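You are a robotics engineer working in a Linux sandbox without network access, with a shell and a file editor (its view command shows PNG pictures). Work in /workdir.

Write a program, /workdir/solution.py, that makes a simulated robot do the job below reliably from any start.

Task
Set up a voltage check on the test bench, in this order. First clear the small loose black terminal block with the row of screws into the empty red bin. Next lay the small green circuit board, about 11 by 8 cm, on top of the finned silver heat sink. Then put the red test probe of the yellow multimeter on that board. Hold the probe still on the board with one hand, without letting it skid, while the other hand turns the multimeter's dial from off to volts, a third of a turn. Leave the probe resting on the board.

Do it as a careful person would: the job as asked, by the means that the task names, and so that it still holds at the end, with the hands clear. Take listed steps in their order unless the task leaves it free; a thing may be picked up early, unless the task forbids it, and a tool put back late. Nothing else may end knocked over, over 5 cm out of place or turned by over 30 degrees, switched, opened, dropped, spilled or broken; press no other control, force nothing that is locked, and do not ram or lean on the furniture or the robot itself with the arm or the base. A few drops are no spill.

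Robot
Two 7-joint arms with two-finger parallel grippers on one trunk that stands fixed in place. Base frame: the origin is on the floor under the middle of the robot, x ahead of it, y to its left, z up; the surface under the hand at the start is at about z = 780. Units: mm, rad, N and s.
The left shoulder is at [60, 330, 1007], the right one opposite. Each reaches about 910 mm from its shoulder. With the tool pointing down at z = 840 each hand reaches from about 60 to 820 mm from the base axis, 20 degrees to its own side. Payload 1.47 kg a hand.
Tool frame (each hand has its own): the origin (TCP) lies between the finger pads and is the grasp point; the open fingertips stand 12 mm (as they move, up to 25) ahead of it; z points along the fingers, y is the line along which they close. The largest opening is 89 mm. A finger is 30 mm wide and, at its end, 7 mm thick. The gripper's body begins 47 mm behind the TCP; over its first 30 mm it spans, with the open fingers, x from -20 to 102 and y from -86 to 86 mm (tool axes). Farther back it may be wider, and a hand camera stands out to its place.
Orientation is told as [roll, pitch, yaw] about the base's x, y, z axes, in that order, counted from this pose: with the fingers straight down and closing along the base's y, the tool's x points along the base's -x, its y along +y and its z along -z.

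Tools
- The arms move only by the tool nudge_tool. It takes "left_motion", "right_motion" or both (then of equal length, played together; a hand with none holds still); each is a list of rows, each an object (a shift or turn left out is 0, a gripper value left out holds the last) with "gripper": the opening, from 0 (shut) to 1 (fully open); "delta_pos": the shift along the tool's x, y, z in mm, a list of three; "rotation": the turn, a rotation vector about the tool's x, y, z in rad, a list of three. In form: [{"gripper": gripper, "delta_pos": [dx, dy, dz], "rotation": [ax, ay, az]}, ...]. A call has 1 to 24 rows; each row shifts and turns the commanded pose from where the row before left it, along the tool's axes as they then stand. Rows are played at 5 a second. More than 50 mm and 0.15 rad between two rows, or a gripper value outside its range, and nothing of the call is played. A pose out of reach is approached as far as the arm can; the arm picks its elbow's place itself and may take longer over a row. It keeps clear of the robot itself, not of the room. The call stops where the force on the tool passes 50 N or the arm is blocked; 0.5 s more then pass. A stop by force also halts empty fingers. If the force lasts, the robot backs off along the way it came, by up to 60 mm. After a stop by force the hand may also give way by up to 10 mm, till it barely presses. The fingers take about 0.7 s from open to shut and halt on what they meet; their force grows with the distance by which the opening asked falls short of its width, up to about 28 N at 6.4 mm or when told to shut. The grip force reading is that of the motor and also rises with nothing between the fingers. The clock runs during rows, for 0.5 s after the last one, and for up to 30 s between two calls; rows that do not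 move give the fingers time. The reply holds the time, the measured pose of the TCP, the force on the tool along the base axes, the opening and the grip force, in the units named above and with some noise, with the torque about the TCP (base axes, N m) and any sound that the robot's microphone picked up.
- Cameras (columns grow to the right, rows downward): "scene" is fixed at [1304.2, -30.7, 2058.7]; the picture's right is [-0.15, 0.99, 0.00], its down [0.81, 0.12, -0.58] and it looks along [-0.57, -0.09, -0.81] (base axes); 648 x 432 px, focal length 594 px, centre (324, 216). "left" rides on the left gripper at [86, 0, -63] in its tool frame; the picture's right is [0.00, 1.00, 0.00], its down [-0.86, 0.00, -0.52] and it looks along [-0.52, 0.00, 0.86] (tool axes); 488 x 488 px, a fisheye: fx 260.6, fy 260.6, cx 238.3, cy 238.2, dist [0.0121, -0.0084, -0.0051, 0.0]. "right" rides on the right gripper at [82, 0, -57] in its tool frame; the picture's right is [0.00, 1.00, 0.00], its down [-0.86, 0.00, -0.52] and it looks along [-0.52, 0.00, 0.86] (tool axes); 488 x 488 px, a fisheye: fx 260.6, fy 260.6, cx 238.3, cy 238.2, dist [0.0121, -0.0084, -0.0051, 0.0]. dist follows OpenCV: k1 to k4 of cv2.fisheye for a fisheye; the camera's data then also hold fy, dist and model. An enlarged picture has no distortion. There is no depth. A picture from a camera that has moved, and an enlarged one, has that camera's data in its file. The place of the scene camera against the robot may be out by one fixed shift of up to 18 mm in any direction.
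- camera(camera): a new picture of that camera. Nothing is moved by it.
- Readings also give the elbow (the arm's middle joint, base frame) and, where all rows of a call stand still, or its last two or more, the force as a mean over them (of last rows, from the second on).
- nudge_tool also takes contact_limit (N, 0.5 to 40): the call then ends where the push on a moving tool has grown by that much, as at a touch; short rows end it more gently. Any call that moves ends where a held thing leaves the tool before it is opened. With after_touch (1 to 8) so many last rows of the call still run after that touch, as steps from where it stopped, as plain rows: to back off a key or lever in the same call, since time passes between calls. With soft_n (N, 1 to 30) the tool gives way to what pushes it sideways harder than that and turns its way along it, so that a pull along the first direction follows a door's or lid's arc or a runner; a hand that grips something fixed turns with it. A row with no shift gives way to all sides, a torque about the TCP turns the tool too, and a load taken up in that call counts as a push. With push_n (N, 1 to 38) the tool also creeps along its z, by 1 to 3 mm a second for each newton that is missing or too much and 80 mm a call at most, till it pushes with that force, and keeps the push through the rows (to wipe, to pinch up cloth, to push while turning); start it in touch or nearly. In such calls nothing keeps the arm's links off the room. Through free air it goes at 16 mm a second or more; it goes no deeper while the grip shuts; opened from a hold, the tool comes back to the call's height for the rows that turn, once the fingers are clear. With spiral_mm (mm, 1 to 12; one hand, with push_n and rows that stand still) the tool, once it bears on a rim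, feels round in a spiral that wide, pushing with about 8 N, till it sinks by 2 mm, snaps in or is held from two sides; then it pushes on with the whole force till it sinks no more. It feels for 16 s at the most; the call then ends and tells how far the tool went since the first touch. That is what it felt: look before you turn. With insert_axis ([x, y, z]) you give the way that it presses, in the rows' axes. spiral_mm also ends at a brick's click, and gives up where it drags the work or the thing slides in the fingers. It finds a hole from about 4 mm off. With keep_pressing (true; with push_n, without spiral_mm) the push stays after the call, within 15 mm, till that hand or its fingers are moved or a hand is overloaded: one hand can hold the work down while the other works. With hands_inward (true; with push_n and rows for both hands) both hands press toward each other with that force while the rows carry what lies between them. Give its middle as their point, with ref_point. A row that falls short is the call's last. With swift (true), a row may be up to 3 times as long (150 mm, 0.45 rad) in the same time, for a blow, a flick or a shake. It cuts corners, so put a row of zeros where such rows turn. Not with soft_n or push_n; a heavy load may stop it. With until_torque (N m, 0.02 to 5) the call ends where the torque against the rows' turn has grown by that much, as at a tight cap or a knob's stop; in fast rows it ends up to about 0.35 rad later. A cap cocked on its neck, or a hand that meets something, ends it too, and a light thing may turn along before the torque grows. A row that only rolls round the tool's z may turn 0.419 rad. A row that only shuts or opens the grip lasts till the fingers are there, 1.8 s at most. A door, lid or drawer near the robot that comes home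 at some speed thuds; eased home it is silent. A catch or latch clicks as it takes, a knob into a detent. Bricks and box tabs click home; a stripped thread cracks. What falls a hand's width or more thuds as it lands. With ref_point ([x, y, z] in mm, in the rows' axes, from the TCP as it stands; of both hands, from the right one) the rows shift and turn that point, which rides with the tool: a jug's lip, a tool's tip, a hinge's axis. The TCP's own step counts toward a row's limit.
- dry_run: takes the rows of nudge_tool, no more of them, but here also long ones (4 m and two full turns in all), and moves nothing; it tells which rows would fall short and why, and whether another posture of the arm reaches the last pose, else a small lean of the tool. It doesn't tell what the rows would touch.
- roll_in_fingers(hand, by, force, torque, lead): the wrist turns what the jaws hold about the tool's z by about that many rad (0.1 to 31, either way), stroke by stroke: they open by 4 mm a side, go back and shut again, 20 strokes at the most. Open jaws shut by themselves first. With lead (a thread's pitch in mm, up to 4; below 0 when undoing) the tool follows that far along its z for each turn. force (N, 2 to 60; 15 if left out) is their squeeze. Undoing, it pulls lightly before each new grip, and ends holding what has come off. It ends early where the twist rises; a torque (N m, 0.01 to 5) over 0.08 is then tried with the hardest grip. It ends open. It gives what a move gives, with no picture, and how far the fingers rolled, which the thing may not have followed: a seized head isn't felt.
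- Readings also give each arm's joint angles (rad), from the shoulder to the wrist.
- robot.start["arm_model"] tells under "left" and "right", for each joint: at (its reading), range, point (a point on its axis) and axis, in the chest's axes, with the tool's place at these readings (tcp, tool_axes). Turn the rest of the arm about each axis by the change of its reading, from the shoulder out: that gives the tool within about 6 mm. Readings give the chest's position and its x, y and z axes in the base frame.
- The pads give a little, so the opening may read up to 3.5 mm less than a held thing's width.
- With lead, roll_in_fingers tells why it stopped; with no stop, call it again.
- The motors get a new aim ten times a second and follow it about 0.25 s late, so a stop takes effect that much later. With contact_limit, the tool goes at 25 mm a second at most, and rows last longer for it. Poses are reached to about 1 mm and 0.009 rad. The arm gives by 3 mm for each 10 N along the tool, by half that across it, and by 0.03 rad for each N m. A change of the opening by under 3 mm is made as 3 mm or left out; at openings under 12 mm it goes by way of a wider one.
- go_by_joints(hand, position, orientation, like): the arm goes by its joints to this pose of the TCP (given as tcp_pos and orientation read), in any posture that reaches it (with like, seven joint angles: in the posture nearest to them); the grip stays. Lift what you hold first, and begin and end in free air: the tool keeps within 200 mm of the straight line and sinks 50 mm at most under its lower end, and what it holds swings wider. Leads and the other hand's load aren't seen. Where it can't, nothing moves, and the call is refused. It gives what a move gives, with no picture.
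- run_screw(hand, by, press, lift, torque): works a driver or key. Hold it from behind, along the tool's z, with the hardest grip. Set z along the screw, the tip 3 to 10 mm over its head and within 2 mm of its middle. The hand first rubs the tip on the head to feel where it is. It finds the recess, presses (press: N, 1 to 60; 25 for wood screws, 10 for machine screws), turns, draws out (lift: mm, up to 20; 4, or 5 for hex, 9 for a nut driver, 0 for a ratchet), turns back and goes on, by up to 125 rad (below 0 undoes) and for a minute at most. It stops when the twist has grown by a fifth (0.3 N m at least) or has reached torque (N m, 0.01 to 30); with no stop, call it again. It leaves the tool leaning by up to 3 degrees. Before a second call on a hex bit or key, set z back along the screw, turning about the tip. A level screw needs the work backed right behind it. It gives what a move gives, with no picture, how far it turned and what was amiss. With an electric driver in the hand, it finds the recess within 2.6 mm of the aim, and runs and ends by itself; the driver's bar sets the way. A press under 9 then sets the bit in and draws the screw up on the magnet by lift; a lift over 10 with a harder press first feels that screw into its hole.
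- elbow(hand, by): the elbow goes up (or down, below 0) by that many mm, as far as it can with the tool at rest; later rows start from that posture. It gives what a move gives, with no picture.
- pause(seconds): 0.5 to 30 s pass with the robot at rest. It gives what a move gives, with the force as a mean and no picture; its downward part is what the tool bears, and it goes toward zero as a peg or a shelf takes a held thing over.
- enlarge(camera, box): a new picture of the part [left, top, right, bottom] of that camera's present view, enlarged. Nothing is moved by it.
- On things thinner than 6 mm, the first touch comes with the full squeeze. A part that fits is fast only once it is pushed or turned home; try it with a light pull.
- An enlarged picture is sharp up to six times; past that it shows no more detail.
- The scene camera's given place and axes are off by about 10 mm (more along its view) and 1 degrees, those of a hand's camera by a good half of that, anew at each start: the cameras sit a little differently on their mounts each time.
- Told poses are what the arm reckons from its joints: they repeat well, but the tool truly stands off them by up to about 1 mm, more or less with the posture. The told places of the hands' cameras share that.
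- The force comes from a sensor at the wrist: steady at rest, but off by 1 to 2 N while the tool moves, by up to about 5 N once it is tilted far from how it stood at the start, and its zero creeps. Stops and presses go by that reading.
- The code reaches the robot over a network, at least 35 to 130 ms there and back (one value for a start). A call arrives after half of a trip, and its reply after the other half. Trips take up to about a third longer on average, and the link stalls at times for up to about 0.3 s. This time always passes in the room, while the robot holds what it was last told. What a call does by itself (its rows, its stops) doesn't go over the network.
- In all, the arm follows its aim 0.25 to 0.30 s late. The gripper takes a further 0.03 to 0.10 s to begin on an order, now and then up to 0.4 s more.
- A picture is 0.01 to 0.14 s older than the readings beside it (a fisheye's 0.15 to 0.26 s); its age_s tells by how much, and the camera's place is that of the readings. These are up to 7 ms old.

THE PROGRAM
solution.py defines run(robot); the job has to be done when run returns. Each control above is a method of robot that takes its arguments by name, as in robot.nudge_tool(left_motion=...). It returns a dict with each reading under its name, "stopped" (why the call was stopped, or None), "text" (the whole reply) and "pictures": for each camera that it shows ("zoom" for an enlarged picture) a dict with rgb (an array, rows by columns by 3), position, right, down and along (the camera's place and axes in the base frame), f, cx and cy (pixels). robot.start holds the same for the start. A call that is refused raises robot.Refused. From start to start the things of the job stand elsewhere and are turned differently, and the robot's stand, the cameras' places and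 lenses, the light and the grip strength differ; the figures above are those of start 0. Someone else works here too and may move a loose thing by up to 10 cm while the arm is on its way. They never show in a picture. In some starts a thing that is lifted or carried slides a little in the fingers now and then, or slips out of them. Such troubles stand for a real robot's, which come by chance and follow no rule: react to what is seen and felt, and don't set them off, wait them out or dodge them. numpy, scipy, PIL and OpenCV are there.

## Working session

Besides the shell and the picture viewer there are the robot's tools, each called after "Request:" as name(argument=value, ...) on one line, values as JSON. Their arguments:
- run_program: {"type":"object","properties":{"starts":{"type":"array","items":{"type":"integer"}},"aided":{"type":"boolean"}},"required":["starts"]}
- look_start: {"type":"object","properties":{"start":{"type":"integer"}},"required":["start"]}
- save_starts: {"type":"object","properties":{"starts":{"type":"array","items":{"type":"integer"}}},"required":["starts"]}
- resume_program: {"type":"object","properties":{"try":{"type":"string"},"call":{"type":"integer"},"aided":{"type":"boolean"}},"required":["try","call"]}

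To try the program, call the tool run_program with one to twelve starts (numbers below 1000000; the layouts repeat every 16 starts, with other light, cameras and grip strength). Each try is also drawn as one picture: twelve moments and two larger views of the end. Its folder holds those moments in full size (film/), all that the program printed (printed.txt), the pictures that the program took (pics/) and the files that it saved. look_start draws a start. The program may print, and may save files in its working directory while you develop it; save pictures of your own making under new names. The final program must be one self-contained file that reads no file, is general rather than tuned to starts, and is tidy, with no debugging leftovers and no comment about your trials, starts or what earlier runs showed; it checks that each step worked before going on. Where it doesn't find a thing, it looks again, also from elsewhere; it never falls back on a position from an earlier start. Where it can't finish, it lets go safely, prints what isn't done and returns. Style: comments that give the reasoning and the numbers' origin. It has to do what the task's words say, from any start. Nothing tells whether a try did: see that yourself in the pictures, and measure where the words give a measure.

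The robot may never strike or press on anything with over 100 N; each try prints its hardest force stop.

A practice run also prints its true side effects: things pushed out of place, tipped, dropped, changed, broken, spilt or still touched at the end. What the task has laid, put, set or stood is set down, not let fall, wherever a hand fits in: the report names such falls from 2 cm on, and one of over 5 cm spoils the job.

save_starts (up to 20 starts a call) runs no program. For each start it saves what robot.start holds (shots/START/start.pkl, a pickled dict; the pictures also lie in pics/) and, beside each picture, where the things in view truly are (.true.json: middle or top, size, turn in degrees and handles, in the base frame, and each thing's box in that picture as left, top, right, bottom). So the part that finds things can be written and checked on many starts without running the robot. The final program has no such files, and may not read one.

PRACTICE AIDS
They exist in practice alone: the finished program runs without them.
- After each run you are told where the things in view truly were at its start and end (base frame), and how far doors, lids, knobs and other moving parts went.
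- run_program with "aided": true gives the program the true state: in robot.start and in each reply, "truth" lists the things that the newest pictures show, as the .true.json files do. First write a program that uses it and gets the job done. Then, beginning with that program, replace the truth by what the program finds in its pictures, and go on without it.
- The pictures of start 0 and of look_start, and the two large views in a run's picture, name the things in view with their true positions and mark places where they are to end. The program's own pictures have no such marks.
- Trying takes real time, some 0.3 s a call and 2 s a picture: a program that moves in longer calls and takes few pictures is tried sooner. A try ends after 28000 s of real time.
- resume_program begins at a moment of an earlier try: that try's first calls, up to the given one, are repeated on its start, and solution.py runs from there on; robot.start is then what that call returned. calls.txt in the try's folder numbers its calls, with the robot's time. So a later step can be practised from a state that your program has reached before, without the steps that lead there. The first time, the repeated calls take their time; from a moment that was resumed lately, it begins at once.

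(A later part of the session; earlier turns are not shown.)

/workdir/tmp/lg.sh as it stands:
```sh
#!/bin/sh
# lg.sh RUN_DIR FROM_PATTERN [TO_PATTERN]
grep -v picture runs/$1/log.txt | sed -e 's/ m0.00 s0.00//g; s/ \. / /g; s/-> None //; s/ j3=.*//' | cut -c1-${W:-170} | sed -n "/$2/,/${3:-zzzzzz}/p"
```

Request:
run_program(starts=[157,158,159,160,161,162,163,164,165,167,168,172], aided=true)

```text
start 157: the program ran to its end; ended at 219 s after 116 calls; force stops 0; side effects: none; picture: runs/025_start157/film.png
truly, at the start (base frame, mm): terminal block middle [788.0, -346.0, 792.0], turned -81.0 degrees; red reject bin top [480.0, -482.0, 784.0], turned 139.0 degrees; control board middle [637.0, -252.0, 790.0], turned -160.0 degrees; heat sink middle [426.0, -169.0, 798.0], turned 158.0 degrees; test probe middle [436.0, -35.0, 787.0], turned 91.0 degrees; multimeter dial middle [463.0, 271.0, 833.0], turned to 0.0 degrees (shut 0.0, open 240.0); load bank handwheel middle [540.0, 133.0, 828.0], turned to 0.0 degrees (shut 0.0, open 180.0); scope lead middle [803.0, 38.0, 919.0]; test probe middle [514.0, -26.0, 787.0], turned -85.0 degrees; bench breaker lever middle [650.0, 296.0, 877.0], turned to 60.0 degrees (shut 0.0, open 60.0); meter box power switch middle [894.0, 38.0, 1100.0], turned to 60.0 degrees (shut 0.0, open 60.0); meter box range dial middle [893.0, 178.0, 1101.0], turned to 0.0 degrees (shut 0.0, open 240.0); multimeter middle [478.0, 274.0, 800.0], turned -78.0 degrees; scope probe middle [618.0, -105.0, 787.0], turned -82.0 degrees; sense lead middle [857.0, 108.0, 891.0]; hook-up wire middle [733.0, -21.0, 783.0]
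truly, at the end (base frame, mm): terminal block middle [483.0, -484.0, 796.0], turned -131.0 degrees; red reject bin top [480.0, -482.0, 784.0], turned 139.0 degrees; control board middle [426.0, -171.0, 826.0], turned -112.0 degrees; heat sink middle [426.0, -169.0, 798.0], turned 158.0 degrees; test probe middle [428.0, -175.0, 843.0], turned -67.0 degrees; multimeter dial middle [463.0, 271.0, 833.0], turned to 118.6 degrees (shut 0.0, open 240.0); parts bin middle [480.0, -482.0, 817.0], turned 139.0 degrees; bench breaker lever middle [650.0, 296.0, 877.0], turned to 60.0 degrees (shut 0.0, open 60.0); multimeter middle [478.0, 274.0, 800.0], turned -79.0 degrees; load bank handwheel middle [540.0, 133.0, 828.0], turned to 0.0 degrees (shut 0.0, open 180.0); bit case middle [680.0, 555.0, 794.0], turned -85.0 degrees; probe lead middle [367.0, 168.0, 693.0]
truly, parts that move: multimeter dial turns from 0 (shut) to 240 (open) degrees: 0 at the start, 0 to 118.8 on the way, 118.6 at the end; load bank handwheel turns from 0 (shut) to 180 (open) degrees: 0 at the start, 0 to 0 on the way, 0 at the end; bench breaker lever turns from 0 (shut) to 60 (open) degrees: 60 at the start, 60 to 60 on the way, 60 at the end; meter box power switch turns from 0 (shut) to 60 (open) degrees: 60 at the start, 60 to 60 on the way, 60 at the end; meter box range dial turns from 0 (shut) to 240 (open) degrees: 0 at the start, 0 to 0 on the way, 0 at the end
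Done.
t=218 calls=116 pics=32 cpu=36

start 158: the program ran to its end; ended at 222 s after 124 calls; force stops 0; side effects: none; picture: runs/025_start158/film.png
truly, at the start (base frame, mm): terminal block middle [487.0, -185.0, 792.0], turned 70.0 degrees; red reject bin top [479.0, -384.0, 784.0], turned 150.0 degrees; control board middle [632.0, -175.0, 790.0], turned 0.0 degrees; heat sink middle [392.0, -144.0, 798.0], turned 8.0 degrees; test probe middle [379.0, 17.0, 787.0], turned -121.0 degrees; multimeter dial middle [463.0, 320.0, 833.0], turned to 0.0 degrees (shut 0.0, open 240.0); load bank handwheel middle [540.0, 183.0, 828.0], turned to 0.0 degrees (shut 0.0, open 180.0); parts bin middle [479.0, -384.0, 817.0], turned 150.0 degrees; test probe middle [514.0, 24.0, 787.0], turned -85.0 degrees; multimeter middle [478.0, 324.0, 800.0], turned -78.0 degrees
truly, at the end (base frame, mm): terminal block middle [477.0, -380.0, 796.0], turned 120.0 degrees; red reject bin top [479.0, -384.0, 784.0], turned 150.0 degrees; control board middle [393.0, -143.0, 826.0], turned -82.0 degrees; heat sink middle [392.0, -144.0, 798.0], turned 8.0 degrees; test probe middle [395.0, -147.0, 843.0], turned -74.0 degrees; multimeter dial middle [464.0, 322.0, 833.0], turned to 119.1 degrees (shut 0.0, open 240.0); multimeter middle [479.0, 325.0, 800.0], turned -79.0 degrees; parts bin middle [479.0, -384.0, 817.0], turned 150.0 degrees; load bank handwheel middle [540.0, 183.0, 828.0], turned to 0.0 degrees (shut 0.0, open 180.0); probe lead middle [369.0, 218.0, 693.0]; test probe middle [514.0, 24.0, 787.0], turned -85.0 degrees; bit case middle [680.0, 605.0, 794.0], turned -85.0 degrees
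truly, parts that move: multimeter dial turns from 0 (shut) to 240 (open) degrees: 0 at the start, 0 to 119.2 on the way, 119.1 at the end; load bank handwheel turns from 0 (shut) to 180 (open) degrees: 0 at the start, 0 to 0 on the way, 0 at the end; bench breaker lever turns from 0 (shut) to 60 (open) degrees: 60 at the start, 60 to 60 on the way, 60 at the end
Setback: the circuit board isn't seen where it was
Done.
t=222 calls=124 pics=35 cpu=43

start 159: the program ran to its end; ended at 338 s after 188 calls; force stops 0; side effects: none; picture: runs/025_start159/film.png
truly, at the start (base frame, mm): terminal block middle [806.0, -494.0, 792.0], turned -132.0 degrees; red reject bin top [508.0, -536.0, 784.0], turned 124.0 degrees; control board middle [684.0, -317.0, 790.0], turned -15.0 degrees; heat sink middle [470.0, -293.0, 798.0], turned -94.0 degrees; test probe middle [466.0, -167.0, 787.0], turned -64.0 degrees; multimeter dial middle [513.0, 220.0, 833.0], turned to 0.0 degrees (shut 0.0, open 240.0); load bank handwheel middle [590.0, 83.0, 828.0], turned to 0.0 degrees (shut 0.0, open 180.0); parts bin middle [508.0, -536.0, 817.0], turned 124.0 degrees; test probe middle [564.0, -76.0, 787.0], turned -85.0 degrees; multimeter middle [528.0, 224.0, 800.0], turned -78.0 degrees; scope probe middle [668.0, -156.0, 787.0], turned -82.0 degrees; bench breaker lever middle [700.0, 246.0, 877.0], turned to 60.0 degrees (shut 0.0, open 60.0); probe lead middle [417.0, 119.0, 693.0]; scope lead middle [853.0, -12.0, 919.0]
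truly, at the end (base frame, mm): terminal block middle [512.0, -537.0, 796.0], turned -146.0 degrees; red reject bin top [512.0, -536.0, 784.0], turned 124.0 degrees; control board middle [471.0, -293.0, 826.0], turned -4.0 degrees; heat sink middle [470.0, -293.0, 798.0], turned -94.0 degrees; test probe middle [472.0, -299.0, 843.0], turned -73.0 degrees; multimeter dial middle [511.0, 217.0, 833.0], turned to 119.3 degrees (shut 0.0, open 240.0); parts bin middle [512.0, -536.0, 817.0], turned 124.0 degrees; multimeter middle [526.0, 220.0, 800.0], turned -79.0 degrees; bench breaker lever middle [700.0, 246.0, 877.0], turned to 60.0 degrees (shut 0.0, open 60.0); load bank handwheel middle [590.0, 83.0, 828.0], turned to 0.0 degrees (shut 0.0, open 180.0); bit case middle [730.0, 505.0, 794.0], turned -85.0 degrees; probe lead middle [417.0, 117.0, 692.0]
truly, parts that move: multimeter dial turns from 0 (shut) to 240 (open) degrees: 0 at the start, 0 to 119.3 on the way, 119.3 at the end; load bank handwheel turns from 0 (shut) to 180 (open) degrees: 0 at the start, 0 to 0 on the way, 0 at the end; bench breaker lever turns from 0 (shut) to 60 (open) degrees: 60 at the start, 60 to 60 on the way, 60 at the end; oscilloscope volts dial turns from 0 (shut) to 240 (open) degrees: 0 at the start, 0 to 0 on the way, 0 at the end
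Setback: something slipped from the right hand
Setback: something slipped from the right hand
Setback: something slipped from the right hand
Done.
t=338 calls=188 pics=52 cpu=69

start 160: the program ran to its end; ended at 292 s after 150 calls; force stops 0; side effects: none; picture: runs/025_start160/film.png
truly, at the start (base frame, mm): terminal block middle [778.0, -232.0, 792.0], turned 146.0 degrees; red reject bin top [507.0, -589.0, 784.0], turned 97.0 degrees; control board middle [620.0, -260.0, 790.0], turned 0.0 degrees; heat sink middle [504.0, -211.0, 798.0], turned -2.0 degrees; test probe middle [408.0, -184.0, 787.0], turned 103.0 degrees; multimeter dial middle [463.0, 220.0, 833.0], turned to 0.0 degrees (shut 0.0, open 240.0); load bank handwheel middle [540.0, 83.0, 828.0], turned to 0.0 degrees (shut 0.0, open 180.0); bench breaker lever middle [650.0, 246.0, 877.0], turned to 60.0 degrees (shut 0.0, open 60.0); multimeter middle [478.0, 224.0, 800.0], turned -78.0 degrees; test probe middle [514.0, -76.0, 787.0], turned -85.0 degrees; scope lead middle [803.0, -12.0, 919.0]; scope probe middle [618.0, -156.0, 787.0], turned -82.0 degrees
truly, at the end (base frame, mm): terminal block middle [508.0, -595.0, 796.0], turned 97.0 degrees; red reject bin top [507.0, -589.0, 784.0], turned 97.0 degrees; control board middle [505.0, -213.0, 826.0], turned 89.0 degrees; heat sink middle [504.0, -211.0, 798.0], turned -2.0 degrees; test probe middle [507.0, -218.0, 842.0], turned -56.0 degrees; multimeter dial middle [462.0, 219.0, 833.0], turned to 118.9 degrees (shut 0.0, open 240.0); parts bin middle [507.0, -589.0, 817.0], turned 97.0 degrees; multimeter middle [476.0, 222.0, 800.0], turned -79.0 degrees; load bank handwheel middle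 [540.0, 83.0, 828.0], turned to 0.0 degrees (shut 0.0, open 180.0); bit case middle [680.0, 505.0, 794.0], turned -85.0 degrees; probe lead middle [367.0, 117.0, 692.0]
truly, parts that move: multimeter dial turns from 0 (shut) to 240 (open) degrees: 0 at the start, 0 to 118.9 on the way, 118.9 at the end; load bank handwheel turns from 0 (shut) to 180 (open) degrees: 0 at the start, 0 to 0 on the way, 0 at the end; bench breaker lever turns from 0 (shut) to 60 (open) degrees: 60 at the start, 60 to 60 on the way, 60 at the end; circuit breaker lever turns from 0 (shut) to 50 (open) degrees: -0 at the start, -0 to -0 on the way, -0 at the end
Setback: can't find the circuit board
Done.
t=292 calls=150 pics=42 cpu=61

start 161: the program ran to its end; ended at 214 s after 116 calls; force stops 0; side effects: none; picture: runs/025_start161/film.png
truly, at the start (base frame, mm): terminal block middle [846.0, -384.0, 792.0], turned 166.0 degrees; red reject bin top [552.0, -609.0, 784.0], turned -22.0 degrees; control board middle [670.0, -260.0, 790.0], turned 0.0 degrees; heat sink middle [475.0, -200.0, 798.0], turned -34.0 degrees; test probe middle [477.0, 15.0, 787.0], turned 86.0 degrees; multimeter dial middle [513.0, 220.0, 833.0], turned to 0.0 degrees (shut 0.0, open 240.0); load bank handwheel middle [590.0, 83.0, 828.0], turned to 0.0 degrees (shut 0.0, open 180.0); multimeter middle [528.0, 224.0, 800.0], turned -78.0 degrees; test probe middle [564.0, -76.0, 787.0], turned -85.0 degrees
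truly, at the end (base frame, mm): terminal block middle [555.0, -614.0, 796.0], turned 157.0 degrees; red reject bin top [552.0, -609.0, 784.0], turned -22.0 degrees; control board middle [476.0, -204.0, 826.0], turned 56.0 degrees; heat sink middle [475.0, -200.0, 798.0], turned -34.0 degrees; test probe middle [477.0, -213.0, 843.0], turned -67.0 degrees; multimeter dial middle [513.0, 219.0, 833.0], turned to 119.2 degrees (shut 0.0, open 240.0); multimeter middle [528.0, 221.0, 800.0], turned -79.0 degrees; parts bin middle [552.0, -609.0, 817.0], turned -22.0 degrees; load bank handwheel middle [590.0, 83.0, 828.0], turned to 0.0 degrees (shut 0.0, open 180.0); bit case middle [730.0, 505.0, 794.0], turned -85.0 degrees; probe lead middle [417.0, 118.0, 693.0]
truly, parts that move: multimeter dial turns from 0 (shut) to 240 (open) degrees: 0 at the start, 0 to 119.3 on the way, 119.2 at the end; load bank handwheel turns from 0 (shut) to 180 (open) degrees: 0 at the start, 0 to 0 on the way, 0 at the end; bench breaker lever turns from 0 (shut) to 60 (open) degrees: 60 at the start, 60 to 60 on the way, 60 at the end; meter box range dial turns from 0 (shut) to 240 (open) degrees: 0 at the start, 0 to 0 on the way, 0 at the end; meter box power switch turns from 0 (shut) to 60 (open) degrees: 60 at the start, 60 to 60 on the way, 60 at the end
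Done.
t=214 calls=116 pics=32 cpu=37

start 162: the program ran to its end; ended at 224 s after 123 calls; force stops 0; side effects: none; picture: runs/025_start162/film.png
truly, at the start (base frame, mm): terminal block middle [782.0, -147.0, 792.0], turned 170.0 degrees; red reject bin top [529.0, -381.0, 784.0], turned 90.0 degrees; control board middle [670.0, -160.0, 790.0], turned 0.0 degrees; heat sink middle [550.0, -97.0, 798.0], turned 0.0 degrees; test probe middle [451.0, -150.0, 787.0], turned -123.0 degrees; multimeter dial middle [513.0, 321.0, 833.0], turned to 0.0 degrees (shut 0.0, open 240.0); load bank handwheel middle [590.0, 183.0, 828.0], turned to 0.0 degrees (shut 0.0, open 180.0); test probe middle [564.0, 24.0, 787.0], turned -85.0 degrees; multimeter middle [528.0, 324.0, 800.0], turned -78.0 degrees; probe lead middle [417.0, 219.0, 693.0]; parts bin middle [529.0, -381.0, 817.0], turned 90.0 degrees
truly, at the end (base frame, mm): terminal block middle [531.0, -385.0, 796.0], turned 90.0 degrees; red reject bin top [529.0, -381.0, 784.0], turned 90.0 degrees; control board middle [556.0, -96.0, 826.0], turned 90.0 degrees; heat sink middle [550.0, -97.0, 798.0], turned 0.0 degrees; test probe middle [551.0, -100.0, 843.0], turned -52.0 degrees; multimeter dial middle [512.0, 318.0, 833.0], turned to 119.3 degrees (shut 0.0, open 240.0); multimeter middle [527.0, 321.0, 800.0], turned -79.0 degrees; parts bin middle [529.0, -381.0, 817.0], turned 90.0 degrees; bench breaker lever middle [700.0, 346.0, 877.0], turned to 60.0 degrees (shut 0.0, open 60.0); load bank handwheel middle [590.0, 183.0, 828.0], turned to 0.0 degrees (shut 0.0, open 180.0); probe lead middle [417.0, 218.0, 693.0]; test probe middle [564.0, 24.0, 787.0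], turned -85.0 degrees
truly, parts that move: multimeter dial turns from 0 (shut) to 240 (open) degrees: 0 at the start, 0 to 119.4 on the way, 119.3 at the end; load bank handwheel turns from 0 (shut) to 180 (open) degrees: 0 at the start, 0 to 0 on the way, 0 at the end; bench breaker lever turns from 0 (shut) to 60 (open) degrees: 60 at the start, 60 to 60 on the way, 60 at the end
Setback: the circuit board isn't seen where it was
Done.
t=224 calls=123 pics=35 cpu=45

start 163: the program ran to its end; ended at 275 s after 143 calls; force stops 0; side effects: none; picture: runs/025_start163/film.png
truly, at the start (base frame, mm): terminal block middle [779.0, -365.0, 792.0], turned -11.0 degrees; red reject bin top [545.0, -496.0, 784.0], turned 70.0 degrees; control board middle [640.0, -217.0, 790.0], turned -2.0 degrees; heat sink middle [459.0, -196.0, 798.0], turned -105.0 degrees; test probe middle [686.0, 130.0, 787.0], turned 20.0 degrees; multimeter dial middle [463.0, 270.0, 833.0], turned to 0.0 degrees (shut 0.0, open 240.0); load bank handwheel middle [540.0, 133.0, 828.0], turned to 0.0 degrees (shut 0.0, open 180.0); multimeter middle [478.0, 274.0, 800.0], turned -78.0 degrees; test probe middle [514.0, -26.0, 787.0], turned -85.0 degrees; bench breaker lever middle [650.0, 296.0, 877.0], turned to 60.0 degrees (shut 0.0, open 60.0); probe lead middle [390.0, 159.0, 693.0]; probe lead middle [367.0, 169.0, 693.0]
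truly, at the end (base frame, mm): terminal block middle [545.0, -498.0, 796.0], turned 70.0 degrees; red reject bin top [545.0, -496.0, 784.0], turned 70.0 degrees; control board middle [459.0, -195.0, 826.0], turned -15.0 degrees; heat sink middle [459.0, -196.0, 798.0], turned -105.0 degrees; test probe middle [462.0, -202.0, 843.0], turned -64.0 degrees; multimeter dial middle [460.0, 269.0, 833.0], turned to 118.5 degrees (shut 0.0, open 240.0); parts bin middle [545.0, -496.0, 817.0], turned 70.0 degrees; multimeter middle [475.0, 272.0, 800.0], turned -79.0 degrees; load bank handwheel middle [540.0, 133.0, 828.0], turned to 0.0 degrees (shut 0.0, open 180.0); probe lead middle [367.0, 167.0, 692.0]
truly, parts that move: multimeter dial turns from 0 (shut) to 240 (open) degrees: 0 at the start, 0 to 118.7 on the way, 118.5 at the end; load bank handwheel turns from 0 (shut) to 180 (open) degrees: 0 at the start, 0 to 0 on the way, 0 at the end; bench breaker lever turns from 0 (shut) to 60 (open) degrees: 60 at the start, 60 to 60 on the way, 60 at the end; meter box range dial turns from 0 (shut) to 240 (open) degrees: 0 at the start, 0 to 0 on the way, 0 at the end; meter box power switch turns from 0 (shut) to 60 (open) degrees: 60 at the start, 60 to 60 on the way, 60 at the end
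Setback: something slipped from the right hand
Done.
t=274 calls=143 pics=39 cpu=59

start 164: the program ran to its end; ended at 206 s after 114 calls; force stops 0; side effects: none; picture: runs/025_start164/film.png
truly, at the start (base frame, mm): terminal block middle [782.0, -315.0, 792.0], turned -104.0 degrees; red reject bin top [538.0, -530.0, 784.0], turned 86.0 degrees; control board middle [620.0, -260.0, 790.0], turned 0.0 degrees; heat sink middle [440.0, -221.0, 798.0], turned 42.0 degrees; test probe middle [425.0, -81.0, 787.0], turned -76.0 degrees; multimeter dial middle [463.0, 220.0, 833.0], turned to 0.0 degrees (shut 0.0, open 240.0); load bank handwheel middle [540.0, 83.0, 828.0], turned to 0.0 degrees (shut 0.0, open 180.0); multimeter middle [478.0, 224.0, 800.0], turned -78.0 degrees; test probe middle [514.0, -76.0, 787.0], turned -85.0 degrees; parts bin middle [538.0, -530.0, 817.0], turned 86.0 degrees; bench breaker lever middle [650.0, 246.0, 877.0], turned to 60.0 degrees (shut 0.0, open 60.0); scope probe middle [618.0, -156.0, 787.0], turned -82.0 degrees
truly, at the end (base frame, mm): terminal block middle [540.0, -534.0, 796.0], turned 177.0 degrees; red reject bin top [538.0, -530.0, 784.0], turned 86.0 degrees; control board middle [440.0, -220.0, 826.0], turned -47.0 degrees; heat sink middle [440.0, -221.0, 798.0], turned 42.0 degrees; test probe middle [441.0, -224.0, 843.0], turned -66.0 degrees; multimeter dial middle [461.0, 218.0, 833.0], turned to 118.9 degrees (shut 0.0, open 240.0); parts bin middle [538.0, -530.0, 817.0], turned 86.0 degrees; bench breaker lever middle [650.0, 246.0, 877.0], turned to 60.0 degrees (shut 0.0, open 60.0); multimeter middle [476.0, 222.0, 800.0], turned -78.0 degrees; load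 bank handwheel middle [540.0, 83.0, 828.0], turned to 0.0 degrees (shut 0.0, open 180.0); bit case middle [680.0, 505.0, 794.0], turned -85.0 degrees; probe lead middle [369.0, 117.0, 692.0]
truly, parts that move: multimeter dial turns from 0 (shut) to 240 (open) degrees: 0 at the start, 0 to 118.9 on the way, 118.9 at the end; load bank handwheel turns from 0 (shut) to 180 (open) degrees: 0 at the start, 0 to 0 on the way, 0 at the end; bench breaker lever turns from 0 (shut) to 60 (open) degrees: 60 at the start, 60 to 60 on the way, 60 at the end; meter box range dial turns from 0 (shut) to 240 (open) degrees: 0 at the start, 0 to 0 on the way, 0 at the end; meter box power switch turns from 0 (shut) to 60 (open) degrees: 60 at the start, 60 to 60 on the way, 60 at the end
Done.
t=206 calls=114 pics=32 cpu=39

start 165: the program ran to its end; ended at 213 s after 113 calls; force stops 0; side effects: none; picture: runs/025_start165/film.png
truly, at the start (base frame, mm): terminal block middle [725.0, -166.0, 792.0], turned 49.0 degrees; red reject bin top [454.0, -438.0, 784.0], turned 127.0 degrees; control board middle [620.0, -210.0, 790.0], turned 0.0 degrees; heat sink middle [485.0, -189.0, 798.0], turned 36.0 degrees; test probe middle [390.0, 13.0, 787.0], turned -117.0 degrees; multimeter dial middle [463.0, 270.0, 833.0], turned to 0.0 degrees (shut 0.0, open 240.0); load bank handwheel middle [540.0, 133.0, 828.0], turned to 0.0 degrees (shut 0.0, open 180.0); test probe middle [514.0, -26.0, 787.0], turned -85.0 degrees; multimeter middle [478.0, 274.0, 800.0], turned -78.0 degrees; bench breaker lever middle [650.0, 296.0, 877.0], turned to 60.0 degrees (shut 0.0, open 60.0); probe lead middle [367.0, 169.0, 693.0]; scope probe middle [618.0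, -106.0, 787.0], turned -82.0 degrees; parts bin middle [454.0, -438.0, 817.0], turned 127.0 degrees
truly, at the end (base frame, mm): terminal block middle [452.0, -434.0, 796.0], turned 98.0 degrees; red reject bin top [454.0, -438.0, 784.0], turned 127.0 degrees; control board middle [486.0, -190.0, 826.0], turned -53.0 degrees; heat sink middle [485.0, -189.0, 798.0], turned 36.0 degrees; test probe middle [484.0, -192.0, 843.0], turned -60.0 degrees; multimeter dial middle [461.0, 269.0, 833.0], turned to 118.4 degrees (shut 0.0, open 240.0); parts bin middle [454.0, -438.0, 817.0], turned 127.0 degrees; bench breaker lever middle [650.0, 296.0, 877.0], turned to 60.0 degrees (shut 0.0, open 60.0); multimeter middle [476.0, 272.0, 800.0], turned -79.0 degrees; load bank handwheel middle [540.0, 133.0, 828.0], turned to 0.0 degrees (shut 0.0, open 180.0); bit case middle [680.0, 555.0, 794.0], turned -85.0 degrees; probe lead middle [367.0, 168.0, 692.0]
truly, parts that move: multimeter dial turns from 0 (shut) to 240 (open) degrees: 0 at the start, 0 to 118.5 on the way, 118.4 at the end; load bank handwheel turns from 0 (shut) to 180 (open) degrees: 0 at the start, 0 to 0 on the way, 0 at the end; bench breaker lever turns from 0 (shut) to 60 (open) degrees: 60 at the start, 60 to 60 on the way, 60 at the end
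Done.
t=213 calls=113 pics=32 cpu=40

start 167: the program ran to its end; ended at 220 s after 117 calls; force stops 0; side effects: none; picture: runs/025_start167/film.png
truly, at the start (base frame, mm): terminal block middle [572.0, -349.0, 792.0], turned 3.0 degrees; red reject bin top [456.0, -554.0, 784.0], turned 43.0 degrees; control board middle [620.0, -260.0, 790.0], turned 0.0 degrees; heat sink middle [439.0, -221.0, 798.0], turned 159.0 degrees; test probe middle [711.0, 79.0, 787.0], turned 34.0 degrees; multimeter dial middle [463.0, 220.0, 833.0], turned to 0.0 degrees (shut 0.0, open 240.0); load bank handwheel middle [540.0, 83.0, 828.0], turned to 0.0 degrees (shut 0.0, open 180.0); multimeter middle [478.0, 224.0, 800.0], turned -78.0 degrees; test probe middle [514.0, -76.0, 787.0], turned -85.0 degrees; bench breaker lever middle [650.0, 246.0, 877.0], turned to 60.0 degrees (shut 0.0, open 60.0); probe lead middle [401.0, 99.0, 705.0]; probe lead middle [368.0, 119.0, 693.0]
truly, at the end (base frame, mm): terminal block middle [457.0, -554.0, 796.0], turned 13.0 degrees; red reject bin top [456.0, -554.0, 784.0], turned 43.0 degrees; control board middle [441.0, -221.0, 826.0], turned 69.0 degrees; heat sink middle [439.0, -221.0, 798.0], turned 159.0 degrees; test probe middle [440.0, -226.0, 843.0], turned -56.0 degrees; multimeter dial middle [462.0, 218.0, 833.0], turned to 119.2 degrees (shut 0.0, open 240.0); parts bin middle [456.0, -554.0, 817.0], turned 43.0 degrees; multimeter middle [477.0, 221.0, 800.0], turned -79.0 degrees; load bank handwheel middle [540.0, 83.0, 828.0], turned to 0.0 degrees (shut 0.0, open 180.0); bit case middle [680.0, 505.0, 794.0], turned -85.0 degrees; probe lead middle [367.0, 118.0, 693.0]
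truly, parts that move: multimeter dial turns from 0 (shut) to 240 (open) degrees: 0 at the start, 0 to 119.2 on the way, 119.2 at the end; load bank handwheel turns from 0 (shut) to 180 (open) degrees: 0 at the start, 0 to 0 on the way, 0 at the end; bench breaker lever turns from 0 (shut) to 60 (open) degrees: 60 at the start, 60 to 60 on the way, 60 at the end; meter box range dial turns from 0 (shut) to 240 (open) degrees: 0 at the start, 0 to 0 on the way, 0 at the end
Done.
t=220 calls=117 pics=32 cpu=39

start 168: the program ran to its end; ended at 281 s after 150 calls; force stops 0; side effects: none; picture: runs/025_start168/film.png
truly, at the start (base frame, mm): terminal block middle [770.0, -223.0, 792.0], turned -177.0 degrees; red reject bin top [534.0, -514.0, 784.0], turned -82.0 degrees; control board middle [620.0, -210.0, 790.0], turned 0.0 degrees; heat sink middle [419.0, -185.0, 798.0], turned -43.0 degrees; test probe middle [635.0, 176.0, 787.0], turned 94.0 degrees; multimeter dial middle [463.0, 270.0, 833.0], turned to 0.0 degrees (shut 0.0, open 240.0); load bank handwheel middle [540.0, 133.0, 828.0], turned to 0.0 degrees (shut 0.0, open 180.0); multimeter middle [478.0, 274.0, 800.0], turned -78.0 degrees; test probe middle [514.0, -26.0, 787.0], turned -85.0 degrees; probe lead middle [400.0, 156.0, 705.0]; bench breaker lever middle [650.0, 296.0, 877.0], turned to 60.0 degrees (shut 0.0, open 60.0); probe lead middle [368.0, 169.0, 693.0]; scope probe middle [618.0, -106.0, 787.0], turned -82.0 degrees
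truly, at the end (base frame, mm): terminal block middle [533.0, -518.0, 796.0], turned 128.0 degrees; red reject bin top [534.0, -514.0, 784.0], turned -82.0 degrees; control board middle [423.0, -182.0, 826.0], turned 47.0 degrees; heat sink middle [419.0, -185.0, 798.0], turned -43.0 degrees; test probe middle [422.0, -179.0, 843.0], turned -49.0 degrees; multimeter dial middle [463.0, 272.0, 833.0], turned to 119.1 degrees (shut 0.0, open 240.0); multimeter middle [478.0, 275.0, 800.0], turned -79.0 degrees; parts bin middle [534.0, -514.0, 817.0], turned -82.0 degrees; load bank handwheel middle [540.0, 133.0, 828.0], turned to 0.0 degrees (shut 0.0, open 180.0); bit case middle [680.0, 555.0, 794.0], turned -85.0 degrees; probe lead middle [367.0, 168.0, 693.0]
truly, parts that move: multimeter dial turns from 0 (shut) to 240 (open) degrees: 0 at the start, 0 to 119.1 on the way, 119.1 at the end; load bank handwheel turns from 0 (shut) to 180 (open) degrees: 0 at the start, 0 to 0 on the way, 0 at the end; bench breaker lever turns from 0 (shut) to 60 (open) degrees: 60 at the start, 60 to 60 on the way, 60 at the end
Setback: the terminal block isn't seen where it was
Setback: the left arm didn't get where it should (out of reach)
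Done.
t=281 calls=150 pics=38 cpu=56

start 172: the program ran to its end; ended at 217 s after 116 calls; force stops 0; side effects: none; picture: runs/025_start172/film.png
truly, at the start (base frame, mm): terminal block middle [692.0, -430.0, 792.0], turned -53.0 degrees; red reject bin top [502.0, -580.0, 784.0], turned 30.0 degrees; control board middle [620.0, -260.0, 790.0], turned 0.0 degrees; heat sink middle [445.0, -230.0, 798.0], turned -57.0 degrees; test probe middle [506.0, 32.0, 788.0], turned 12.0 degrees; multimeter dial middle [463.0, 220.0, 833.0], turned to 0.0 degrees (shut 0.0, open 240.0); load bank handwheel middle [540.0, 83.0, 828.0], turned to 0.0 degrees (shut 0.0, open 180.0); multimeter middle [478.0, 224.0, 800.0], turned -78.0 degrees; bench breaker lever middle [650.0, 246.0, 877.0], turned to 60.0 degrees (shut 0.0, open 60.0); test probe middle [515.0, -76.0, 787.0], turned -85.0 degrees
truly, at the end (base frame, mm): terminal block middle [507.0, -579.0, 796.0], turned 0.0 degrees; red reject bin top [502.0, -580.0, 784.0], turned 30.0 degrees; control board middle [445.0, -232.0, 826.0], turned 33.0 degrees; heat sink middle [445.0, -230.0, 798.0], turned -57.0 degrees; test probe middle [447.0, -239.0, 843.0], turned -61.0 degrees; multimeter dial middle [464.0, 221.0, 833.0], turned to 118.6 degrees (shut 0.0, open 240.0); parts bin middle [502.0, -580.0, 817.0], turned 30.0 degrees; multimeter middle [479.0, 224.0, 800.0], turned -79.0 degrees; load bank handwheel middle [540.0, 83.0, 828.0], turned to 0.0 degrees (shut 0.0, open 180.0); bit case middle [680.0, 505.0, 794.0], turned -85.0 degrees; probe lead middle [366.0, 114.0, 694.0]
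truly, parts that move: multimeter dial turns from 0 (shut) to 240 (open) degrees: 0 at the start, 0 to 118.6 on the way, 118.6 at the end; load bank handwheel turns from 0 (shut) to 180 (open) degrees: 0 at the start, 0 to 0 on the way, 0 at the end; bench breaker lever turns from 0 (shut) to 60 (open) degrees: 60 at the start, 60 to 60 on the way, 60 at the end; meter box power switch turns from 0 (shut) to 60 (open) degrees: 60 at the start, 60 to 60 on the way, 60 at the end; circuit breaker lever turns from 0 (shut) to 50 (open) degrees: -0 at the start, -0 to -0 on the way, -0 at the end
Done.
t=217 calls=116 pics=32 cpu=39
```

```bash
cd /workdir && W=165 tmp/lg.sh 025_start160 'plan_move \[probe' 'read_dial' | head -44; echo; W=165 tmp/lg.sh 025_start168 'plan_move \[probe' 'read_dial' | head -60; grep -h off_centre runs/025*/log.txt | awk '{print $4}' | sort | uniq -c; grep -h 'confirm \[board right' runs/025*/log.txt | grep ,816, | cut -c1-100
```

```text
 115.4 #62 plan_move [probe [left right]] -> [P(2.1 right G(t180 l-10 s-12 k0 o36) probe(502,-207,836,-56)) True] 
 120.5 #64 find [probe right] -> probe(411,-199,780,103 m0.73 s1.00) TRUE [408, -184, 787] 103
 120.5 #65 plan_move [probe [right]] -> [P(6.7 right G(t180 l-10 s34 k0 o26) probe(502,-207,836,-56)) True] 
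 120.5 #65 drag_clear [right probe] -> False 
 127.3 #67 confirm [probe right] -> True probe(412,-199,780,103 m0.67 s1.00)
 131.1 #69 feel [(420,-234,810.1,-77,-10) 4] -> False right at (420,-234,810.4,-77,-10) o26.1 F[0.2 0.  0.3]
 132.5 #70 set_fingers [0] right at (420,-234,810.4,-77,-10) o12.9 F[0.1 0.1 0.5]
 132.5 #71 off_centre 0.00
 134.0 #72 lift [right] 
 140.8 #75 confirm [board right] -> False board(500,-212,816,84 m0.06 s0.07)
 161.9 #85 fallen board(504,-214,818,87 p4 r5 m0.20 s0.25) TRUE [505, -213, 826] 89 cpu 7
 161.9 #85 find [board right] !! can't find the circuit board
 161.9 #85 aim [right board probe(502,-207,836,-56)] !! can't find the circuit board
 161.9 #85 set_down probe(471,-360,780,-69) G(t180 l-10 s34 k0 o26) sag 75 z 810.1
 177.8 #87 feel [(459,-327,826.1,111,-10) 4] -> False right at (458,-327,826.9,110,-10) o13.2 F[ 0.   0.4 -0.1]
 180.6 #88 feel [(459,-327,802.1,111,-10) 2] -> True right at (459,-327,810.0,111,-10) o13.2 F[0.4 0.5 0.8]
 182.4 #89 set_fingers [26] right at (459,-327,810.2,111,-10) o25.2 F[-0.1  0.3  1.1]
 186.1 #93 plan_move [probe [left right]] -> [P(0.2 right G(t0 l0 s0 k0 o36) probe(502,-207,836,-56)) True] 
 193.8 #96 find [probe right] -> probe(500,-360,780,-41 m0.74 s0.91) TRUE [509, -367, 786] -41
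 193.8 #97 plan_move [probe [left right]] -> [P(0.6 right G(t180 l0 s-12 k0 o36) probe(502,-207,836,-56)) True] 
 201.7 #99 find [probe right] -> probe(499,-359,780,-41 m0.77 s1.00) TRUE [509, -367, 786] -41
 201.7 #100 plan_move [probe [right]] -> [P(0.2 right G(t180 l0 s0 k0 o36) probe(502,-207,836,-56)) True] 
 201.7 #100 drag_clear [right probe] -> False 
 206.1 #102 confirm [probe right] -> True probe(499,-359,780,-42 m0.79 s1.00)
 209.9 #104 feel [(499,-359,807.8,138,-0) 4] -> False right at (500,-359,807.7,138,0) o36.0 F[-0.1  0.4  0.2]
 211.5 #105 set_fingers [0] right at (500,-359,807.6,138,0) o13.5 F[0.1 0.2 0.1]
 211.5 #106 off_centre 0.00
 212.9 #107 lift [right] 
 217.6 #109 confirm [board right] -> True board(505,-214,816,88 m0.96 s0.99)
 217.6 #109 aim [right board probe(502,-207,836,-56)] -> probe(501,-208,836,-56) 
 217.6 #109 set_down probe(501,-208,836,-56) G(t180 l0 s0 k0 o36) sag 75 z 863.8
 224.3 #111 feel [(501,-208,879.8,124,-0) 4] -> False right at (501,-208,879.2,124,0) o13.5 F[0.  0.3 0.1]
 227.2 #112 feel [(501,-208,855.8,124,-0) 2] -> True right at (502,-208,863.7,124,0) o13.5 F[0.2 0.4 1. ]
 228.8 #113 set_fingers [36] right at (501,-207,863.7,124,0) o35.7 F[-0.1  0.3  0.3]
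 231.4 #116 find [board right] -> board(506,-215,816,88 m0.65 s1.00) TRUE [505, -213, 826] 89
 231.4 #117 find [probe right] -> probe(501,-208,836,-56 m0.84 s1.00) TRUE [508, -218, 842] -56
 235.8 #119 find [probe right] -> probe(501,-208,836,-56 m0.84 s1.00) TRUE [508, -218, 842] -56
 239.1 #121 confirm [probe right] -> True probe(501,-209,836,-56 m0.69 s1.00)
 242.9 #123 feel [(501,-209,863.8,124,-0) 4] -> False right at (501,-209,863.6,124,0) o35.7 F[-0.1  0.5  0.2]
 244.6 #124 set_fingers [0] right at (501,-209,863.7,124,0) o13.5 F[-0.2  0.4 -0.1]
 244.6 #125 off_centre 0.00
 248.4 #127 probe_is_held [] -> True 
 253.2 #129 find [multimeter left] -> multimeter(478,222,780,12 m0.65 s1.00) TRUE [478, 224, 800] -78
 253.2 #130 read_dial [] -> [dial(464,219,822,132) 119.5] 

 138.0 #73 plan_move [probe [left right]] -> [P(8.9 left G(t0 l0 s34 k-30 o45) probe(412,-185,836,5)) True] 
 142.0 #75 find [probe left] -> probe(637,164,780,94 m0.83 s1.00) TRUE [635, 176, 787] 94
 142.0 #76 plan_move [probe [left]] -> [P(11.9 left G(t0 l0 s34 k-30 o55) probe(412,-185,836,5)) True] 
 142.0 #76 best_drag [22.7 (635,189,817.7,-176,0) .] [   9. -120.    0.] cpu 0.1
 142.0 #76 drag_clear [left probe] -> False 
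 147.5 #78 confirm [probe left] -> True probe(637,164,780,96 m0.84 s1.00)
 152.0 #80 feel [(634,198,807.8,66,-0) 4] -> False left at (634,198,807.2,66,-0) o55.4 F[0.3 0.2 0.4]
 153.7 #81 set_fingers [0] left at (634,198,807.2,66,-0) o13.3 F[0.4 0.  0.2]
 153.7 #82 off_centre 0.02
 157.7 #84 feel [(665,173,816.1,66,-0) 5] -> False left at (665,172,815.9,66,-0) o13.3 F[0.2 0.2 0.1]
 157.7 #84 lift [left] 
 164.7 #87 aim [left board probe(412,-185,836,5)] !! the left arm didn't get where it should (out of reach)
 164.7 #87 set_down probe(514,-120,780,10) G(t0 l0 s34 k-30 o55) sag 75 z 807.8
 171.5 #89 feel [(548,-114,823.8,10,-0) 4] -> False left at (548,-114,823.3,10,-0) o12.9 F[0.3 0.3 0.2]
 174.3 #90 feel [(548,-114,799.8,10,-0) 2] -> True left at (548,-114,807.1,10,-0) o12.9 F[0.5 0.4 0.7]
 175.8 #91 set_fingers [36] left at (548,-114,807.1,10,-0) o35.9 F[0.1 0.3 0.2]
 184.2 #96 plan_move [probe [left right]] -> [P(0.5 right G(t180 l0 s0 k0 o36) probe(416,-179,836,-70)) True] 
 188.9 #98 find [probe right] -> probe(511,-119,780,7 m0.79 s1.00) TRUE [525, -118, 787] 7
 188.9 #99 plan_move [probe [right]] -> [P(0.6 right G(t180 l0 s0 k0 o36) probe(416,-179,836,-70)) True] 
 188.9 #99 drag_clear [right probe] -> False 
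 193.4 #101 confirm [probe right] -> True probe(511,-118,780,7 m0.70 s1.00)
 197.3 #103 feel [(511,-118,807.8,-173,-0) 4] -> False right at (511,-118,807.7,-173,0) o35.5 F[0.  0.2 0. ]
 198.9 #104 set_fingers [0] right at (511,-118,808.0,-173,0) o13.3 F[ 0.1  0.1 -0.1]
 198.9 #105 off_centre 0.00
 200.3 #106 lift [right] 
 204.7 #108 confirm [board right] -> True board(419,-184,816,47 m0.89 s0.97)
 204.7 #108 aim [right board probe(416,-179,836,-70)] -> probe(417,-177,836,-70) 
 204.7 #108 set_down probe(417,-177,836,-70) G(t180 l0 s0 k0 o36) sag 75 z 863.8
 211.6 #110 feel [(417,-177,879.8,110,-0) 4] -> False right at (416,-177,879.2,110,-0) o12.9 F[-0.1  0.   0. ]
 214.3 #111 feel [(417,-177,855.8,110,-0) 2] -> True right at (416,-177,864.2,110,-0) o12.9 F[-0.1  0.3  0.8]
 215.7 #112 set_fingers [36] right at (416,-177,864.2,110,-0) o35.9 F[0.  0.2 0. ]
 218.3 #115 find [board right] -> board(418,-185,816,46 m0.72 s1.00) TRUE [419, -185, 826] 47
 218.3 #116 find [probe right] -> probe(412,-174,836,-62 m0.83 s1.00) TRUE [419, -188, 843] -62
 222.7 #118 find [probe right] -> probe(413,-174,836,-62 m0.83 s1.00) TRUE [419, -188, 843] -62
 225.9 #120 confirm [probe right] -> True probe(413,-175,836,-62 m0.70 s1.00)
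 229.8 #122 feel [(413,-175,863.8,118,-0) 4] -> False right at (412,-174,863.0,118,0) o35.9 F[0.1 0.1 0. ]
 231.6 #123 set_fingers [0] right at (412,-174,863.0,118,0) o13.3 F[ 0.1  0.  -0.1]
 231.6 #124 off_centre 0.00
 235.6 #126 probe_is_held [] -> True 
 240.5 #128 find [multimeter left] -> multimeter(478,275,780,13 m0.68 s1.00) TRUE [478, 274, 800] -78
 240.5 #129 read_dial [] -> [dial(464,272,822,132) 119.5] 
     24 0.00
      1 0.02
      1 0.09
 140.0 #74 confirm [board right] -> True board(426,-167,816,-112 m0.91 s1.00)
 148.2 #83 confirm [board right] -> True board(392,-143,816,-83 m0.91 s1.00)
 268.3 #147 confirm [board right] -> True board(470,-295,816,-5 m0.96 s1.00)
 140.8 #75 confirm [board right] -> False board(500,-212,816,84 m0.06 s0.07)
 217.6 #109 confirm [board right] -> True board(505,-214,816,88 m0.96 s0.99)
 136.3 #74 confirm [board right] -> True board(475,-204,816,55 m0.86 s0.97)
 151.4 #83 confirm [board right] -> True board(552,-102,816,89 m0.75 s0.85)
 135.5 #73 confirm [board right] -> True board(440,-220,816,-48 m0.97 s0.99)
 141.8 #73 confirm [board right] -> True board(486,-190,816,-54 m0.92 s0.98)
 204.7 #108 confirm [board right] -> True board(419,-184,816,47 m0.89 s0.97)
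 139.1 #74 confirm [board right] -> True board(444,-230,816,34 m0.29 s0.33)
```

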